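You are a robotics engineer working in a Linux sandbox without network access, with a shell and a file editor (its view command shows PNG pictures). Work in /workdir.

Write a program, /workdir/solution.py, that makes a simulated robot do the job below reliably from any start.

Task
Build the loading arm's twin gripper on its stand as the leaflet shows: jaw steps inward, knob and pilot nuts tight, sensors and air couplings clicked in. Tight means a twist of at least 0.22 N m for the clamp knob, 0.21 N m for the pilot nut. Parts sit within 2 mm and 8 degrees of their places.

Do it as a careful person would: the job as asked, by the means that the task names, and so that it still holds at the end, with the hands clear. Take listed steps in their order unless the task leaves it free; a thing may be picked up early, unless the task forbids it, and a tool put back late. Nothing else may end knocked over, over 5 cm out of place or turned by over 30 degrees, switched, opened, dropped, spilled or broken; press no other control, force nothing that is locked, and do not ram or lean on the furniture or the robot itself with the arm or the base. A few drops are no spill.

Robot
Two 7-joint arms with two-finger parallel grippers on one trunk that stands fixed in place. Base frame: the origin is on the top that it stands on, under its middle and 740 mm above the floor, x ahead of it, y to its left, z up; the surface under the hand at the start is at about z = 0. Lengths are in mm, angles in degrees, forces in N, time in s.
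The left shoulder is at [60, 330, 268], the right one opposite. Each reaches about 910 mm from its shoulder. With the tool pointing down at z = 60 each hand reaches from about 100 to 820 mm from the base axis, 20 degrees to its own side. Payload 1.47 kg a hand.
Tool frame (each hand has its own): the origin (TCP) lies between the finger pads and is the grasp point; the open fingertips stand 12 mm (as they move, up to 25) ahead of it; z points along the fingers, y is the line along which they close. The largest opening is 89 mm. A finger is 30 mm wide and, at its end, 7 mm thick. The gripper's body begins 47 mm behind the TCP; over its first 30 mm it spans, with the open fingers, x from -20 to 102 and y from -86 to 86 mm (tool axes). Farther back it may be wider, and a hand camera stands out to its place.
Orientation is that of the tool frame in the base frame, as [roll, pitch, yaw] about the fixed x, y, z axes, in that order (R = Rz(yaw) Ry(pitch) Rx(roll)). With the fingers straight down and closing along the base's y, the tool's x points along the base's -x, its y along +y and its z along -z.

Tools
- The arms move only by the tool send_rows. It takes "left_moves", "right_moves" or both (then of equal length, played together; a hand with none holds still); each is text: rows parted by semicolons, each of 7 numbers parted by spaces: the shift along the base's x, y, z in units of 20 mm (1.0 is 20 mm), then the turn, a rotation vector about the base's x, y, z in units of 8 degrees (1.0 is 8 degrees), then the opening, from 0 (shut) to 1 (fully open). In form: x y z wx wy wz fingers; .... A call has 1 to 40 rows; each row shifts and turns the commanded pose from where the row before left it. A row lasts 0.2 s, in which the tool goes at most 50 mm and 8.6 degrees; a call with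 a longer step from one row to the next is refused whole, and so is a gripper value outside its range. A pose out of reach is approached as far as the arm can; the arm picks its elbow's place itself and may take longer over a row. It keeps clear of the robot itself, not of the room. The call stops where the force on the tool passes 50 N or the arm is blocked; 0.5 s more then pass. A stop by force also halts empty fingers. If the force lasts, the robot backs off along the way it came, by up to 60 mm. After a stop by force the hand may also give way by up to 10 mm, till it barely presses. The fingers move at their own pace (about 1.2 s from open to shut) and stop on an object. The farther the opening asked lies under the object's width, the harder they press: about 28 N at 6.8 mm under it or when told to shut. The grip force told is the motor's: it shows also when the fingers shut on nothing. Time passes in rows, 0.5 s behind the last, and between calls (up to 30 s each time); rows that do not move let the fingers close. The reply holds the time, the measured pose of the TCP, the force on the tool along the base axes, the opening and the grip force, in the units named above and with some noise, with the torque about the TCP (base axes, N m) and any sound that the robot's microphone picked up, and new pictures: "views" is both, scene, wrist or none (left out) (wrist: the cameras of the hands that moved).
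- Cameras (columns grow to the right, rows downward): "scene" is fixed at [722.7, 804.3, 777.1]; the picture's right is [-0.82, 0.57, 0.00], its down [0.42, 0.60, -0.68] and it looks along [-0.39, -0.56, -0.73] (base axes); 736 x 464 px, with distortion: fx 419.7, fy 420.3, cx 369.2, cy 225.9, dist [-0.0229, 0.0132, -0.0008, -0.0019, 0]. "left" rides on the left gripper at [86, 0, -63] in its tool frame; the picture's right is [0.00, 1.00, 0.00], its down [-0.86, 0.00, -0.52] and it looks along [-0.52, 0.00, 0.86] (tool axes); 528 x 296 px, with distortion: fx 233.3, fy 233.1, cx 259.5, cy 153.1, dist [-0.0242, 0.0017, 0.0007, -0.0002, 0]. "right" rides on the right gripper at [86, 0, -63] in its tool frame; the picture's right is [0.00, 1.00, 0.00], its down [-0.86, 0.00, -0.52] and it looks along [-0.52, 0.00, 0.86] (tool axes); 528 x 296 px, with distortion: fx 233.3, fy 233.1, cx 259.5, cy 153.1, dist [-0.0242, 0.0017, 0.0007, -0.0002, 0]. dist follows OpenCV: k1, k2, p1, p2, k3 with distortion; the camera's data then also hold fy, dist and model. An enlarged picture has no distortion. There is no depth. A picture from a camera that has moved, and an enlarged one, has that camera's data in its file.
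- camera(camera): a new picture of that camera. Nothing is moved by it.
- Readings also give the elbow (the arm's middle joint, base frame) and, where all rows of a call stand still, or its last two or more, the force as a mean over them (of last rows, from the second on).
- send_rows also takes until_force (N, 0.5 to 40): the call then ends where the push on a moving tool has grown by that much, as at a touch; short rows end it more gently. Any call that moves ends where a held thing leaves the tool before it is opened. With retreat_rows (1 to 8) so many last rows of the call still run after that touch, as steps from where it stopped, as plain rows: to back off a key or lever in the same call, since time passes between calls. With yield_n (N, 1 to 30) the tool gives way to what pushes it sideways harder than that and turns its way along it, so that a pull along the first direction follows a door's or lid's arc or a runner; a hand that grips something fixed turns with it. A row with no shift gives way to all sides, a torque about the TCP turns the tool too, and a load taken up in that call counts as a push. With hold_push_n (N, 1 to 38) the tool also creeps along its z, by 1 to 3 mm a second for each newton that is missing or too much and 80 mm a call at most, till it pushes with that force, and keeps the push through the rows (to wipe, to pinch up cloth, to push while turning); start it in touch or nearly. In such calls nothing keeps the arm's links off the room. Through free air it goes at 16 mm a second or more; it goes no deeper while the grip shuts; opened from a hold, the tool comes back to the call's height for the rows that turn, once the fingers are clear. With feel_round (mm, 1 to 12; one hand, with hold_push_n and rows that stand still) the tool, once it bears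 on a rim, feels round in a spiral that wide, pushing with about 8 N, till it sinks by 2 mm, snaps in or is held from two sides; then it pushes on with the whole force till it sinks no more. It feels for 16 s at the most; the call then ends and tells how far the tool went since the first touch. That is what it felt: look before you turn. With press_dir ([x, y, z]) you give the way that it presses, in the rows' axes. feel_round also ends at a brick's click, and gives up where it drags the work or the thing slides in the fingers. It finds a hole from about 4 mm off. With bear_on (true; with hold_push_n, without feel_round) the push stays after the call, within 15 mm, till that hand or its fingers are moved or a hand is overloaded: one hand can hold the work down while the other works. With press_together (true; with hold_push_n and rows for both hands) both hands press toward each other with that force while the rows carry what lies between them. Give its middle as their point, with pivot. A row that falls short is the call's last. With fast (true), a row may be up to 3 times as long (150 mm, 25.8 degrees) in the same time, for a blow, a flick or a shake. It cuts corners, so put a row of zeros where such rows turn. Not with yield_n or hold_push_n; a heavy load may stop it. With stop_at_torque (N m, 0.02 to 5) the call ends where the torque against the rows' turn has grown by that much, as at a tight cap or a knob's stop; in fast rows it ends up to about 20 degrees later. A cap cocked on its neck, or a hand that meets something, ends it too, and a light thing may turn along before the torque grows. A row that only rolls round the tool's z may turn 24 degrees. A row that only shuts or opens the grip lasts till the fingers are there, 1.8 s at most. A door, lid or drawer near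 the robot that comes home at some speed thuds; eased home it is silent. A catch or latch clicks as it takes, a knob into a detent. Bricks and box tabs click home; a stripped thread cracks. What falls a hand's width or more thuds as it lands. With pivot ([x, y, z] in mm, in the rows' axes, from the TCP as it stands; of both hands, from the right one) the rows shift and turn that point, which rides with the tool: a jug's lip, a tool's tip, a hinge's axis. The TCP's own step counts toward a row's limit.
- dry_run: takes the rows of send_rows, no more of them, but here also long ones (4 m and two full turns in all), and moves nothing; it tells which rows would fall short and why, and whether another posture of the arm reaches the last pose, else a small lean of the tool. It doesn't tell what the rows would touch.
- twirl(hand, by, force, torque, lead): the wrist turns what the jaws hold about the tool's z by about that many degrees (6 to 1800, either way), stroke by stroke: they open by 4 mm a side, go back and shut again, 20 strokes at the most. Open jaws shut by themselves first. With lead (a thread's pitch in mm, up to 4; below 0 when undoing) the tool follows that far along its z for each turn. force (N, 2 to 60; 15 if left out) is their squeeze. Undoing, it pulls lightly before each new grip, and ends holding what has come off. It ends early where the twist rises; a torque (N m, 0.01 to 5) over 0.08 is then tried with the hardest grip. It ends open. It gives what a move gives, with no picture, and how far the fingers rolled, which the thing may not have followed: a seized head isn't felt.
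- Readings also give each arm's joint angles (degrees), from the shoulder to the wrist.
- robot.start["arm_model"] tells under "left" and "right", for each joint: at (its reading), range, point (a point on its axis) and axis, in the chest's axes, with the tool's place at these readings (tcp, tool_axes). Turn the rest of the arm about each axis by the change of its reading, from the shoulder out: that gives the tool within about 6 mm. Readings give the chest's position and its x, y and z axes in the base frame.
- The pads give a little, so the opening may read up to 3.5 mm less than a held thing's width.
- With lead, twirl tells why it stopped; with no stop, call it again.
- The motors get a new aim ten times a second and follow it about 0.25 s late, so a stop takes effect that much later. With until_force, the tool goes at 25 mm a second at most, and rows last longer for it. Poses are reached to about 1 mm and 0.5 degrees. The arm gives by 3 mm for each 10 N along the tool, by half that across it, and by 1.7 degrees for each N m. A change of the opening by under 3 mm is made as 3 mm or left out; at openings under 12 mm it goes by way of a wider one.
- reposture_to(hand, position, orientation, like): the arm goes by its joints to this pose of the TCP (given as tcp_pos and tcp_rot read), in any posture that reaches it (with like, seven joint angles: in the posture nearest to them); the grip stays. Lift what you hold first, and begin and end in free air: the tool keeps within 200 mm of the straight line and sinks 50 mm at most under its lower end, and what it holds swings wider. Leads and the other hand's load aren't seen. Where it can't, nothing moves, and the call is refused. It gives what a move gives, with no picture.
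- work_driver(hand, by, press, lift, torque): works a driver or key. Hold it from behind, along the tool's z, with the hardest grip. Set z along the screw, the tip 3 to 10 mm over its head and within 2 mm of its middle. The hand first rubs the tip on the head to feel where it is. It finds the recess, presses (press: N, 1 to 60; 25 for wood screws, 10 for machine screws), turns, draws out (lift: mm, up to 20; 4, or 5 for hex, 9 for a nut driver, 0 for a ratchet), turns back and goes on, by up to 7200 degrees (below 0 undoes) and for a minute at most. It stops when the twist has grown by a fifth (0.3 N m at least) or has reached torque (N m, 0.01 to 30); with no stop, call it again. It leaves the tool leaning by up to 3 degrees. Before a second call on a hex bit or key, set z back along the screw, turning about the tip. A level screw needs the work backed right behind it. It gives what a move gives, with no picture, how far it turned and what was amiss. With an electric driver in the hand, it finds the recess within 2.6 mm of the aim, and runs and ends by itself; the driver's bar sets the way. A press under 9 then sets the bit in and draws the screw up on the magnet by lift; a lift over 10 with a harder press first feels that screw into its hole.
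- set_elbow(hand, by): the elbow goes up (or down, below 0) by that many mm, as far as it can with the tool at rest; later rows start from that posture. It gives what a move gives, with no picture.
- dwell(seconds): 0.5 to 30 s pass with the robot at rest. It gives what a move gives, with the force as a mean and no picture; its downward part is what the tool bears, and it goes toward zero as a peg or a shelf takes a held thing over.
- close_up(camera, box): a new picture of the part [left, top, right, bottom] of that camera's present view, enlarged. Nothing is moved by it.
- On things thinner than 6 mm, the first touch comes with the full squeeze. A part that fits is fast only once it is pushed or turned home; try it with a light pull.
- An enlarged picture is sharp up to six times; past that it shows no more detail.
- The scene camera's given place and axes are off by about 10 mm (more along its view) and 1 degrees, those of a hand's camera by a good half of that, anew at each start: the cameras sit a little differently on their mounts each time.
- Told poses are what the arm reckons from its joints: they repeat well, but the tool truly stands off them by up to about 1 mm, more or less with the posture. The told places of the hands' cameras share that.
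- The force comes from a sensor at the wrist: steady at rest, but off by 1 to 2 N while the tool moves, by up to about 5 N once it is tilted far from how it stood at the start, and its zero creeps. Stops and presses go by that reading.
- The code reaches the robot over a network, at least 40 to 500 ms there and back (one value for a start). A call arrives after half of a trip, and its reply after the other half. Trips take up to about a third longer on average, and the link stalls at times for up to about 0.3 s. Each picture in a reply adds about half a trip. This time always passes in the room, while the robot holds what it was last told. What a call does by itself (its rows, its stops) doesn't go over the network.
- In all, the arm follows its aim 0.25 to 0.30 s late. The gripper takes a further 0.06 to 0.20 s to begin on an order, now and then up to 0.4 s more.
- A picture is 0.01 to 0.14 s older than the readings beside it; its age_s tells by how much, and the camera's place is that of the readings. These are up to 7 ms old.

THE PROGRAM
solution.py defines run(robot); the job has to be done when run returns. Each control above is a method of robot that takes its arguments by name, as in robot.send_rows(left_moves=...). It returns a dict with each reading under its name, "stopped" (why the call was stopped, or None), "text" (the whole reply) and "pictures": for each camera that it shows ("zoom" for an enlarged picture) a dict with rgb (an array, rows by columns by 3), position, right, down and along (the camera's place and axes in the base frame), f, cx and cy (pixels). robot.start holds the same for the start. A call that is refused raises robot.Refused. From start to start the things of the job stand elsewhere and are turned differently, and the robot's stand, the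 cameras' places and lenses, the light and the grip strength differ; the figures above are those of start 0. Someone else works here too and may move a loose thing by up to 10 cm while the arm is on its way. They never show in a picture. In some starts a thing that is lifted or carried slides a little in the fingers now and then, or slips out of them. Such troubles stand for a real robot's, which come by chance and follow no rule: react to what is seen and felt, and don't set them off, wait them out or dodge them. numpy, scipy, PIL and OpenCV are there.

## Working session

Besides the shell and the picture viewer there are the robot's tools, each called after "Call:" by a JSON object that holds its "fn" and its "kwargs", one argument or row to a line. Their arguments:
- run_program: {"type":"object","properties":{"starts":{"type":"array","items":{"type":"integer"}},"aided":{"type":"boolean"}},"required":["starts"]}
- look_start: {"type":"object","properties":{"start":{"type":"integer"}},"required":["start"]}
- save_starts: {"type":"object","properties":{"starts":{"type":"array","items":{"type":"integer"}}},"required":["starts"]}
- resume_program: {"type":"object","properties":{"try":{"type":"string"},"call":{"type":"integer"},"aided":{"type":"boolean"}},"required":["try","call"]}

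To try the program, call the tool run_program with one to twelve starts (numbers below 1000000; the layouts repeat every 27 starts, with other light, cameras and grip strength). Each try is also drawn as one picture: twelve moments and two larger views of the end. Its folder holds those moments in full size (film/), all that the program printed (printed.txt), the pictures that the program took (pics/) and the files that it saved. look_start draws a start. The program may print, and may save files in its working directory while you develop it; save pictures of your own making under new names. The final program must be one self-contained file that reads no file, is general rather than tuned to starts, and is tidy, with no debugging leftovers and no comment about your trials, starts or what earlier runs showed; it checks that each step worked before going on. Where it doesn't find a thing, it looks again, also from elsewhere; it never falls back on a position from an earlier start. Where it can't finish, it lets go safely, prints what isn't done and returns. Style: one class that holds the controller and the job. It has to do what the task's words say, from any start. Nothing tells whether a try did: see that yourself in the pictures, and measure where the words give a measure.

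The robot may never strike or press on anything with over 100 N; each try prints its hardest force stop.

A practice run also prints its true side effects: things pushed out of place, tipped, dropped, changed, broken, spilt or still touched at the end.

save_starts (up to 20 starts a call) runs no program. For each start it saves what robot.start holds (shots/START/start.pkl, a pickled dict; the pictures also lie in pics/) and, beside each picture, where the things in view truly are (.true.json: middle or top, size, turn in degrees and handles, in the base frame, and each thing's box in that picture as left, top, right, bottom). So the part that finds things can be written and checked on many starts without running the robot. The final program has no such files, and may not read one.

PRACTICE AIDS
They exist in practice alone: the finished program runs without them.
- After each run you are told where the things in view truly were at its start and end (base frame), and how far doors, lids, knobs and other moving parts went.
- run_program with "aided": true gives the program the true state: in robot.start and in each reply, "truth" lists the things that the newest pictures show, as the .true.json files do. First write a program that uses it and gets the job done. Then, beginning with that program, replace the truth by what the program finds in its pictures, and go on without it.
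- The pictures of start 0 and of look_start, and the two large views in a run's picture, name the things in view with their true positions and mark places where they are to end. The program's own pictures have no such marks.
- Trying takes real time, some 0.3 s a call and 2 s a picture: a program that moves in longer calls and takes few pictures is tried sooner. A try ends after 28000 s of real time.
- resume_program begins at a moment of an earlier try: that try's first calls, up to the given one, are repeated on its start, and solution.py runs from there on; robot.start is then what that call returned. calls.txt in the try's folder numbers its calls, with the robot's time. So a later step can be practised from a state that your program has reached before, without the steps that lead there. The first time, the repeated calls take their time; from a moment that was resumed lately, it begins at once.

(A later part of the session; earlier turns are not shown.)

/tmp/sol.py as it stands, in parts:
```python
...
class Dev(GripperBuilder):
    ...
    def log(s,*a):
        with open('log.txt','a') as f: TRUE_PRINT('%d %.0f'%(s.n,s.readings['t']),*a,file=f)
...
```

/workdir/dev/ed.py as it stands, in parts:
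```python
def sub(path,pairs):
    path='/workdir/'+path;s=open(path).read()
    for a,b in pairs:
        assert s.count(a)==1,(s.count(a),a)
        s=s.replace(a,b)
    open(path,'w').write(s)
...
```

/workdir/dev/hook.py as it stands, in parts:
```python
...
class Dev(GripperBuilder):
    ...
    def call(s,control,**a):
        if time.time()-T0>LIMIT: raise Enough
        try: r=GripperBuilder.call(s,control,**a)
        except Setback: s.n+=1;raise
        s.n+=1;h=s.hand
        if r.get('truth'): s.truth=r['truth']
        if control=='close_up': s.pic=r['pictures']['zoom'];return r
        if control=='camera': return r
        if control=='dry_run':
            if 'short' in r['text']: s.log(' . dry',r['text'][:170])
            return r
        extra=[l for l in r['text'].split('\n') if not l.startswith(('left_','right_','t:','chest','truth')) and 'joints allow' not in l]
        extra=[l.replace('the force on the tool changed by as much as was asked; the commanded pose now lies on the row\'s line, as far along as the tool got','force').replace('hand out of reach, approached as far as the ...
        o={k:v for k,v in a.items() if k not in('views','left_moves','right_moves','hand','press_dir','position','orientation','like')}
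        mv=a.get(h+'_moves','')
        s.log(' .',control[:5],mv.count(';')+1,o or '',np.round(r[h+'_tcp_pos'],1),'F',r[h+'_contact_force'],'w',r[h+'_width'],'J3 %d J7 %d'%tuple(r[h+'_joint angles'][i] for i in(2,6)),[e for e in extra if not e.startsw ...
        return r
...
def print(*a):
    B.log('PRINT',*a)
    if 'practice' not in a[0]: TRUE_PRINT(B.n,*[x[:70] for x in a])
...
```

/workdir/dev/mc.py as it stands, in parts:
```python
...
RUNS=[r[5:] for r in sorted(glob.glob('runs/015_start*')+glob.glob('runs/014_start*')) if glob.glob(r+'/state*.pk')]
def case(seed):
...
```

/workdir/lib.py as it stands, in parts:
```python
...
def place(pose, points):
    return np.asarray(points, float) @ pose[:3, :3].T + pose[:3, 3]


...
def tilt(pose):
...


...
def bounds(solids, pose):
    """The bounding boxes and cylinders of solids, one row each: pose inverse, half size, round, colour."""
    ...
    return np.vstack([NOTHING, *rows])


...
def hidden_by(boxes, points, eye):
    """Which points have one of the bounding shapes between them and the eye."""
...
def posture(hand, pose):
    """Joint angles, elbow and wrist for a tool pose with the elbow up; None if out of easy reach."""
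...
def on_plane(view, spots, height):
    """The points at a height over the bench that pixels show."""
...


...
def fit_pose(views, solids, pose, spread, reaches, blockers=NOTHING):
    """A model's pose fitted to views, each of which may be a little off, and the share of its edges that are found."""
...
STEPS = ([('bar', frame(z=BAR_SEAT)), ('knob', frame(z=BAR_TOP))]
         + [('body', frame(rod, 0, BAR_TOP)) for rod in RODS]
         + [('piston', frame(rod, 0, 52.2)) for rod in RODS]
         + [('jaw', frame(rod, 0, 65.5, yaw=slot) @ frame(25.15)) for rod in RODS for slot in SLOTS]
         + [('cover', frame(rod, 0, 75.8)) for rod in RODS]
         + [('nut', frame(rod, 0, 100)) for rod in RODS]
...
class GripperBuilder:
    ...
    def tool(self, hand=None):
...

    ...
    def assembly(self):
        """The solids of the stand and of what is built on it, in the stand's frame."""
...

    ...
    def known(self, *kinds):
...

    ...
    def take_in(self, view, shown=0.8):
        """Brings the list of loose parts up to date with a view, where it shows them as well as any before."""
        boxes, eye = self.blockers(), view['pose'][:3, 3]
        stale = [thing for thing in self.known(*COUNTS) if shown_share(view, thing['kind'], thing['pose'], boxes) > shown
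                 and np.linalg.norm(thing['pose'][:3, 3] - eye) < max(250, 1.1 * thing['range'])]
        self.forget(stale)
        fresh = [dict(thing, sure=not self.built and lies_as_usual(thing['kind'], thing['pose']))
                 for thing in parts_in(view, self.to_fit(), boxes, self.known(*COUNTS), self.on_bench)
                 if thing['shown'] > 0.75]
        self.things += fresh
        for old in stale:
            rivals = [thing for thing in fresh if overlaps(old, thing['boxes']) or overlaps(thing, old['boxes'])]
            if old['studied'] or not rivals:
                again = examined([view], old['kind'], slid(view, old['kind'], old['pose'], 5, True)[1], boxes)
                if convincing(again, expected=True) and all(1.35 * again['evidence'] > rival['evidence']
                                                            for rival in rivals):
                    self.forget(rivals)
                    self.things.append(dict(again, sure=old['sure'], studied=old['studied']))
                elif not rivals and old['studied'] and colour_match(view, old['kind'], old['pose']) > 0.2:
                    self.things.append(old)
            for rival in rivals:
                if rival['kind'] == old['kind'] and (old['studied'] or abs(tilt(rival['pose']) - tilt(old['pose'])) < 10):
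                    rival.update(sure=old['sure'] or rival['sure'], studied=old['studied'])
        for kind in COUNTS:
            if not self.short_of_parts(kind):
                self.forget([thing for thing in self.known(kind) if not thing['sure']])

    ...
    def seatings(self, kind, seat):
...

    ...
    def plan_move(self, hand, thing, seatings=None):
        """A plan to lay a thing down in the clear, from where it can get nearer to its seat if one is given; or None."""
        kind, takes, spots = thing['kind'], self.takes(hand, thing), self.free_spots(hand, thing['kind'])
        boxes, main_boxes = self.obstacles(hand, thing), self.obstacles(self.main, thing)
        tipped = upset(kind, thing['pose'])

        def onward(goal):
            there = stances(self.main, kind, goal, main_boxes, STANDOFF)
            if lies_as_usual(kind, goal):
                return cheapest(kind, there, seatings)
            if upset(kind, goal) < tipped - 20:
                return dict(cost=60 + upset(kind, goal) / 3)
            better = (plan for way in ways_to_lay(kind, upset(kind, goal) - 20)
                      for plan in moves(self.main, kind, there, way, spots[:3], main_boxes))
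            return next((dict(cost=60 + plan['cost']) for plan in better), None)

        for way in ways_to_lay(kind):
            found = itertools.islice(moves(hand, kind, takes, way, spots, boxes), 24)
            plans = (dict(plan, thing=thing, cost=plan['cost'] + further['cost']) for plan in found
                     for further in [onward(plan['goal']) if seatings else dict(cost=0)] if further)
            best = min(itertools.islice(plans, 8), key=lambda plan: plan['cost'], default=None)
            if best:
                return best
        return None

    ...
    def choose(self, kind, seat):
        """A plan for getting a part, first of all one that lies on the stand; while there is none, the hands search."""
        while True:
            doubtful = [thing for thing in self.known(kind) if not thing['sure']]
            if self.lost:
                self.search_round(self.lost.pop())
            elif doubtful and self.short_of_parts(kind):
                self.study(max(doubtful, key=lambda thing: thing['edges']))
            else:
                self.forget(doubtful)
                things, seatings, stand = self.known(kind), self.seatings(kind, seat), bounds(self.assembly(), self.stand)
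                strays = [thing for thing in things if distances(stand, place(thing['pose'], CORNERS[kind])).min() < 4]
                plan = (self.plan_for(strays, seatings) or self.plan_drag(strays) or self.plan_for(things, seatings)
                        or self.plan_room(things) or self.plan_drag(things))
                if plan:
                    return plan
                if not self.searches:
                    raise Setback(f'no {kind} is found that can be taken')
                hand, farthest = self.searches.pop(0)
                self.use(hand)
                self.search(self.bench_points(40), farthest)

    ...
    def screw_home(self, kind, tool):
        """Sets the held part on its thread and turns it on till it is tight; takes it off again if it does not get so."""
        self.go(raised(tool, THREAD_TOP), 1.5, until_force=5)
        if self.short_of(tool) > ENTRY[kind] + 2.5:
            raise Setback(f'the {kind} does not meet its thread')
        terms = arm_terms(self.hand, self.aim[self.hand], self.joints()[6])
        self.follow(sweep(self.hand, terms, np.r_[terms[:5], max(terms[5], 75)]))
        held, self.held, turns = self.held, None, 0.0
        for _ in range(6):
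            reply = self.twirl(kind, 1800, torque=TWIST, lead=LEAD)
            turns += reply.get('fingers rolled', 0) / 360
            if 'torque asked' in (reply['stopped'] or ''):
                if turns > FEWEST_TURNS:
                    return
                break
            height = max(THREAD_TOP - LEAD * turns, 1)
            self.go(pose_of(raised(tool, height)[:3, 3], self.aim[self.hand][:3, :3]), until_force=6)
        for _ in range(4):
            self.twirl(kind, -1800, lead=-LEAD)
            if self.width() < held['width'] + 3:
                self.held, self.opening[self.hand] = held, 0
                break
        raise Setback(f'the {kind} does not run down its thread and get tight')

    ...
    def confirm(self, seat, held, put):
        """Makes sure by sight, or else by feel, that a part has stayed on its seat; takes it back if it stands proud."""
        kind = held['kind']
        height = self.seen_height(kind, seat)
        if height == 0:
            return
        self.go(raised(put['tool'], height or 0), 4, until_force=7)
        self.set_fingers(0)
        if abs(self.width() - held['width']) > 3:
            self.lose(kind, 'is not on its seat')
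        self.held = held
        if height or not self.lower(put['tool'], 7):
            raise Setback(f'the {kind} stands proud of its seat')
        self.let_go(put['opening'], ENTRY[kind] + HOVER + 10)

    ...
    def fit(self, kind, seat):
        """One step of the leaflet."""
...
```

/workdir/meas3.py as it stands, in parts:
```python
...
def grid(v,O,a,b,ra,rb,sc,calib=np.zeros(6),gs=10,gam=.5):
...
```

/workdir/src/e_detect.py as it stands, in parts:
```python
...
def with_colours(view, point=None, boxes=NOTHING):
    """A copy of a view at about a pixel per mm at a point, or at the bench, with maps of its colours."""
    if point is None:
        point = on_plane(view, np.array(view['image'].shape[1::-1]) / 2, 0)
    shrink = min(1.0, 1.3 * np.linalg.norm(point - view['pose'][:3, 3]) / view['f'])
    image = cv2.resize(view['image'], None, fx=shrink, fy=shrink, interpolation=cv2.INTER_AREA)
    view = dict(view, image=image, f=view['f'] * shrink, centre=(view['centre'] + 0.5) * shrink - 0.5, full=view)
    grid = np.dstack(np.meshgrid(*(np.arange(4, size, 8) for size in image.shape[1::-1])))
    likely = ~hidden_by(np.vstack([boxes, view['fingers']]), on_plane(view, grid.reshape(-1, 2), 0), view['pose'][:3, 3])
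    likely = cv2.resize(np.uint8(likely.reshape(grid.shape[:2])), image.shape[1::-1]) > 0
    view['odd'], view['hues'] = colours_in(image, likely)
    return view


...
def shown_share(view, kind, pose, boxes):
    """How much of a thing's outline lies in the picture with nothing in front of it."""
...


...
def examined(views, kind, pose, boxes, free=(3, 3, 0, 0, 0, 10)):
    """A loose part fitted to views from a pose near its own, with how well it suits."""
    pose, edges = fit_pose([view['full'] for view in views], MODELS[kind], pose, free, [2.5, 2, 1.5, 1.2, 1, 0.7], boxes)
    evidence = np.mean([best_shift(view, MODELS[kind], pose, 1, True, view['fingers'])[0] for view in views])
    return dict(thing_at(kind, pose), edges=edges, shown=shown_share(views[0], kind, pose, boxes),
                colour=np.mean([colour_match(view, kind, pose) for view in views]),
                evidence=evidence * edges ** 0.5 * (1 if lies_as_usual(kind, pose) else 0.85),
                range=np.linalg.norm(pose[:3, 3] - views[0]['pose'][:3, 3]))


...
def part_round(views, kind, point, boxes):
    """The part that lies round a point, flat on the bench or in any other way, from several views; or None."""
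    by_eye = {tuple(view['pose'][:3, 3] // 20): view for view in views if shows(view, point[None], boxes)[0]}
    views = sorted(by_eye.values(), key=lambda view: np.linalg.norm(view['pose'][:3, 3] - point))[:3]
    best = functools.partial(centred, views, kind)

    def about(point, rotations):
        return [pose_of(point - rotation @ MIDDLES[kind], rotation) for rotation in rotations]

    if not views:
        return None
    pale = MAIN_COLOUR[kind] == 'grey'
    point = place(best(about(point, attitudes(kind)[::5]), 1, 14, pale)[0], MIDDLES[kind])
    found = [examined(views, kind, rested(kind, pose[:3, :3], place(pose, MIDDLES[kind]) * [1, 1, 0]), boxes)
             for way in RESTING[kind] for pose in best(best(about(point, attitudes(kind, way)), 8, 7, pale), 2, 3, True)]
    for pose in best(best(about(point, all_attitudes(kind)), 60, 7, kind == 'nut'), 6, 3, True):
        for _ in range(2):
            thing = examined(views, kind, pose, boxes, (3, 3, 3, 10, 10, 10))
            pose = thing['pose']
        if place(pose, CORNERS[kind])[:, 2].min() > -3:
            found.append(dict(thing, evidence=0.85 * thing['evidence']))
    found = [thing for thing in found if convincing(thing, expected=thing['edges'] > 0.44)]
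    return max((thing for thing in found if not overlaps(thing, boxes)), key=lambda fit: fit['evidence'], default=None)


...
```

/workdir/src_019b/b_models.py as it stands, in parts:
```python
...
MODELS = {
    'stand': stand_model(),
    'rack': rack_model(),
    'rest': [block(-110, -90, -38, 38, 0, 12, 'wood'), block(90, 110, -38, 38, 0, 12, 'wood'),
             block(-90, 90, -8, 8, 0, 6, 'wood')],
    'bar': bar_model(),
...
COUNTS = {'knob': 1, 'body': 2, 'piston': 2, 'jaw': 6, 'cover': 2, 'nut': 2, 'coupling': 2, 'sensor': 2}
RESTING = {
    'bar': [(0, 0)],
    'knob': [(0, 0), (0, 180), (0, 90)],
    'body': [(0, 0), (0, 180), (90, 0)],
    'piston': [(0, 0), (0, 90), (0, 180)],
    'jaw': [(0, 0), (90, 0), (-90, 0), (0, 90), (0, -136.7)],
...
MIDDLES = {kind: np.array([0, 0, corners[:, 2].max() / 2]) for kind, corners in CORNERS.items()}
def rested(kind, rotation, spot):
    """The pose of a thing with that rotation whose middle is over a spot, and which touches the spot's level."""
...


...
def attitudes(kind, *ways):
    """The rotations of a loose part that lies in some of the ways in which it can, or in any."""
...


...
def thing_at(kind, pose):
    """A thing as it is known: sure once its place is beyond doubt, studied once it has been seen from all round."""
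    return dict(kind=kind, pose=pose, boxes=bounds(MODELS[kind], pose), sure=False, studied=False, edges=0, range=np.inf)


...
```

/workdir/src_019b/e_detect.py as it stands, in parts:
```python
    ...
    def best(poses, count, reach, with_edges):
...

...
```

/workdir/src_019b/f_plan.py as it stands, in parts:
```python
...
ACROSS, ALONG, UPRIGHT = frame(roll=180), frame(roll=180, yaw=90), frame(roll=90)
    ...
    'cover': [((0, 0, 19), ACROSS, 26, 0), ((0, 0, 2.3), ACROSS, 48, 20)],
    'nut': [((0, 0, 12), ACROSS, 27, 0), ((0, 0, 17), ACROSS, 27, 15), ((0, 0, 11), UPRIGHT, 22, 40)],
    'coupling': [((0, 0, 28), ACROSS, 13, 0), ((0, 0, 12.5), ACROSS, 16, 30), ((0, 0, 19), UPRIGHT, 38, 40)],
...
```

```bash
cd /workdir && cat > dev/t39.py <<'E'
from mc import *
n=0
for seed in range(int(sys.argv[1]),3000,2):
    rng=np.random.default_rng(seed);rng.choice(RUNS);k=rng.choice([1,3,5,11,11,11,11,13,15,17,19])
    if STEPS[k][0] not in sys.argv[3].split(','): continue
    b=case(seed)
    if '(0, 0)' in b.info: continue
    t0=time.process_time();f=io.StringIO();ok=False
    try:
        with contextlib.redirect_stdout(f): b.fit(*b.step);ok=True
    except Setback as e: b.log.append(str(e))
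    print('OK  ' if ok else 'FAIL',b.info,'%.0fs'%(time.process_time()-t0),' '.join(b.log),flush=True);n+=1
    if n>=int(sys.argv[2]): break
E
(timeout 400 ./py dev/t39.py 0 12 nut,knob > /tmp/m0.txt 2>&1 &); timeout 400 ./py dev/t39.py 1 12 nut,knob > /tmp/m1.txt 2>&1; sleep 3; cat /tmp/m0.txt /tmp/m1.txt
```

```text
OK   42 014_start13 nut (0, 90) at [153 112   0] 9s nu*:110L30 nu:11
FAIL 50 015_start32 nut (0, 180) at [245 -46   0] 118s DRAG L11 DRAG L11 DRAG L29 DRAG L30 DRAG L30 DRAG L30 DRAG L30 DRAG L11 DRAG L0 DRAG L0 no nut can be got
OK   76 015_start2 nut (0, 90) at [181  37   0] 14s nu*:168 nu*:103L30 nu:10
FAIL 96 015_start36 nut (0, 180) at [227  58   0] 156s DRAG L0 DRAG L0 DRAG L0 DRAG L0 DRAG L0 DRAG L0 DRAG L0 DRAG L0 DRAG L11 DRAG L0 no nut can be got
OK   21 014_start17 nut (0, 90) at [ 22 113   0] 8s nu*:141L59 nu:11
OK   29 015_start46 knob (0, 180) at [125 -93   0] 13s kn*:184L20 kn*:180L59 kn*:169L56 kn:5
OK   47 014_start13 nut (0, 90) at [255  22   0] 9s nu*:110L30 nu:10
OK   53 015_start32 knob (0, 90) at [ 43 -76   0] 12s kn*:143L10 kn*:71L40 kn:4
OK   65 014_start15 knob (0, 180) at [145 113   0] 7s kn*:188L59 kn*:112L24 kn:4
OK   77 014_start12 nut (0, 90) at [  74 -141    0] 9s nu*:109L30 nu:10
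OK   85 015_start31 knob (0, 90) at [181 112   0] 7s kn*:105L49 kn:5
OK   113 014_start17 knob (0, 90) at [355  36   0] 7s kn*:80L40 kn:4
OK   127 014_start9 knob (0, 180) at [214  -8   0] 13s kn*:156 kn*:180L59 kn*:112L33 kn:5
FAIL 141 014_start19 nut (0, 180) at [232  54   0] 192s co*:84L3 DRAG L0 DRAG L0 se*:31L17 DRAG L0 DRAG L0 DRAG L0 DRAG L0 DRAG L11 DRAG L11 no nut can be got
OK   149 014_start18 knob (0, 90) at [  40 -115    0] 7s kn*:85L20 kn:4
OK   159 015_start37 nut (0, 90) at [215 140   0] 14s nu*:165 nu*:101L30 nu:10
```

```bash
cd /workdir && pkill -f t39.py; cat > /tmp/e.py <<'E'
from ed import *
sub('src/f_plan.py',[("""    'nut': [((0, 0, 12), ACROSS, 27, 0), ((0, 0, 17), ACROSS, 27, 15), ((0, 0, 11), UPRIGHT, 22, 40)],""",
"""    'nut': [((0, 0, 12), ACROSS, 27, 0), ((0, 0, 17), ACROSS, 27, 15), ((0, 0, 6), ACROSS, 27, 15),
            ((0, 0, 11), UPRIGHT, 22, 40)],""")])
E
./py /tmp/e.py; ./py build.py; (timeout 300 ./py dev/mc.py l 50 96 42 > /tmp/m0.txt 2>&1 &); timeout 300 ./py dev/mc.py l 141 76 159 > /tmp/m1.txt 2>&1; sleep 3; cat /tmp/m0.txt /tmp/m1.txt
```

```text
OK   50 015_start32 nut (0, 180) at [245 -46   0] 27s nu*:180 nu*:187L50 nu*:159 nu*:102L30 nu:10
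OK   96 015_start36 nut (0, 180) at [227  58   0] 24s nu*:179 nu*:188L50 nu*:159 nu*:103L30 nu:10
OK   42 014_start13 nut (0, 90) at [153 112   0] 9s nu*:110L30 nu:11
OK   141 014_start19 nut (0, 180) at [232  54   0] 49s nu*:224L30 nu*:187L50 nu*:159 nu*:103L30 nu:10
OK   76 015_start2 nut (0, 90) at [181  37   0] 14s nu*:168 nu*:103L30 nu:10
OK   159 015_start37 nut (0, 90) at [215 140   0] 11s nu*:165 nu*:101L30 nu:10
```

```bash
cd /workdir && grep -ho 'MB [0-9]*' runs/015_*/printed.txt runs/019_*/printed.txt | paste -s; free -m; awk 'length>120{print FILENAME": "FNR": "length}' src/*.py; cat mk.sh build.py
```

```text
MB 223	MB 222	MB 261	MB 227	MB 270	MB 244	MB 224	MB 223	MB 223	MB 208	MB 238	MB 224	MB 290	MB 583	MB 283	MB 592	MB 299	MB 306	MB 611	MB 219	MB 285	MB 294	MB 308
               total        used        free      shared  buff/cache   available
Mem:            3984         363        3295          13         573        3621
Swap:              0           0           0
src/b_models.py: 134: 121
src/e_detect.py: 61: 121
src/e_detect.py: 156: 121
src/e_detect.py: 308: 121
src/m_controller.py: 329: 121
src/m_controller.py: 347: 122
src/m_controller.py: 487: 121
src/m_controller.py: 543: 122
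src/m_controller.py: 782: 122
src/m_controller.py: 861: 121
#!/bin/bash
# [DROP=p] [LIMIT=s] mk.sh [STOP] [RESUME]
cd /workdir; sed -e "s#^STOP=99#STOP=${1:-99}#" -e "s#^RESUME=None#RESUME=${2:+'$2' or }None#" -e "s#^DROP=0#DROP=${DROP:-0}#" -e "s#^GROUPS=0#GROUPS=${GR:-0}#" -e "s#^LIMIT=9000#LIMIT=${LIMIT:-9000}#" dev/hook.py > /tmp/hook.py; ./py build.py /tmp/hook.py; cp solution.py /tmp/sol.py; ./py build.py; cp /tmp/sol.py solution.py
import sys,glob
src=''.join(open(f).read() for f in sorted(glob.glob('/workdir/src/*.py')))
for f in sys.argv[1:]: src+='\n\n'+open(f).read()
open('/workdir/solution.py','w').write(src)
open('/workdir/lib.py','w').write(src)
compile(src,'solution.py','exec')
```

```bash
cd /workdir && cat > /tmp/e.py <<'E'
from ed import *
sub('src/b_models.py',[("    return dict(kind=kind, pose=pose, boxes=bounds(MODELS[kind], pose), sure=False, studied=False, edges=0, range=np.inf)",
"    return dict(kind=kind, pose=pose, boxes=bounds(MODELS[kind], pose),\n                sure=False, studied=False, edges=0, range=np.inf)")])
sub('src/e_detect.py',[("    likely = ~hidden_by(np.vstack([boxes, view['fingers']]), on_plane(view, grid.reshape(-1, 2), 0), view['pose'][:3, 3])",
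"    points = on_plane(view, grid.reshape(-1, 2), 0)\n    likely = ~hidden_by(np.vstack([boxes, view['fingers']]), points, view['pose'][:3, 3])"),
("    pose, edges = fit_pose([view['full'] for view in views], MODELS[kind], pose, free, [2.5, 2, 1.5, 1.2, 1, 0.7], boxes)",
"    pose, edges = fit_pose([view['full'] for view in views], MODELS[kind], pose, free,\n                           [2.5, 2, 1.5, 1.2, 1, 0.7], boxes)"),
("""    found = [examined(views, kind, rested(kind, pose[:3, :3], place(pose, MIDDLES[kind]) * [1, 1, 0]), boxes)
             for way in RESTING[kind] for pose in best(best(about(point, attitudes(kind, way)), 8, 7, pale), 2, 3, True)]
""","""    found = [examined(views, kind, rested(kind, pose[:3, :3], place(pose, MIDDLES[kind]) * [1, 1, 0]), boxes)
             for way in RESTING[kind]
             for pose in best(best(about(point, attitudes(kind, way)), 8, 7, pale), 2, 3, True)]
""")])
sub(P,[("""        stale = [thing for thing in self.known(*COUNTS) if shown_share(view, thing['kind'], thing['pose'], boxes) > shown
""","""        stale = [thing for thing in self.known(*COUNTS)
                 if shown_share(view, thing['kind'], thing['pose'], boxes) > shown
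"""),
("""                if rival['kind'] == old['kind'] and (old['studied'] or abs(tilt(rival['pose']) - tilt(old['pose'])) < 10):
""","""                alike = old['studied'] or abs(tilt(rival['pose']) - tilt(old['pose'])) < 10
                if rival['kind'] == old['kind'] and alike:
"""),
('"""A plan to lay a thing down in the clear, from where it can get nearer to its seat if one is given; or None."""','"""A plan to lay a thing down in the clear, from where it gets nearer to its seat if one is given; or None."""'),
("""                things, seatings, stand = self.known(kind), self.seatings(kind, seat), bounds(self.assembly(), self.stand)
""","""                things, seatings = self.known(kind), self.seatings(kind, seat)
                stand = bounds(self.assembly(), self.stand)
"""),
('"""Sets the held part on its thread and turns it on till it is tight; takes it off again if it does not get so."""','"""Sets the held part on its thread and turns it till it is tight; takes it off if it does not get so."""'),
('"""Makes sure by sight, or else by feel, that a part has stayed on its seat; takes it back if it stands proud."""','"""Makes sure by sight, or else by feel, that a part has stayed on its seat; takes back one that is proud."""'),
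])
sub('dev/hook.py',[("""'J3 %d J7 %d'%tuple(r[h+'_joint angles'][i] for i in(2,6)),""","""'J3 %d J7 %d'%tuple(r[h+'_joint angles'][i] for i in(2,6)),'E%d'%(np.linalg.norm(posture(h,s.tool())[1]-r[h+'_elbow']) if posture(h,s.tool()) else -1),""")])
E
./py /tmp/e.py; awk 'length>120{print FILENAME": "FNR": "length}' src/*.py; rm -rf src_019b; cp -r src src_020; LIMIT=7000 ./mk.sh; timeout 200 ./py dev/mc.py 200 204
```

```text
OK   200 014_start11 cover (0, 0) at [-393  251    0] 16s co*:55L19 co:15
OK   201 014_start17 sensor (0, 93) at [306  31   0] 4s se:93L52
OK   202 014_start15 jaw (-90, 0) at [176 -54   0] 5s ja*:148L49 ja:17
OK   203 014_start18 nut (0, 180) at [259 229   0] 17s nu*:199L50 nu*:159 nu*:103L30 nu:10
```

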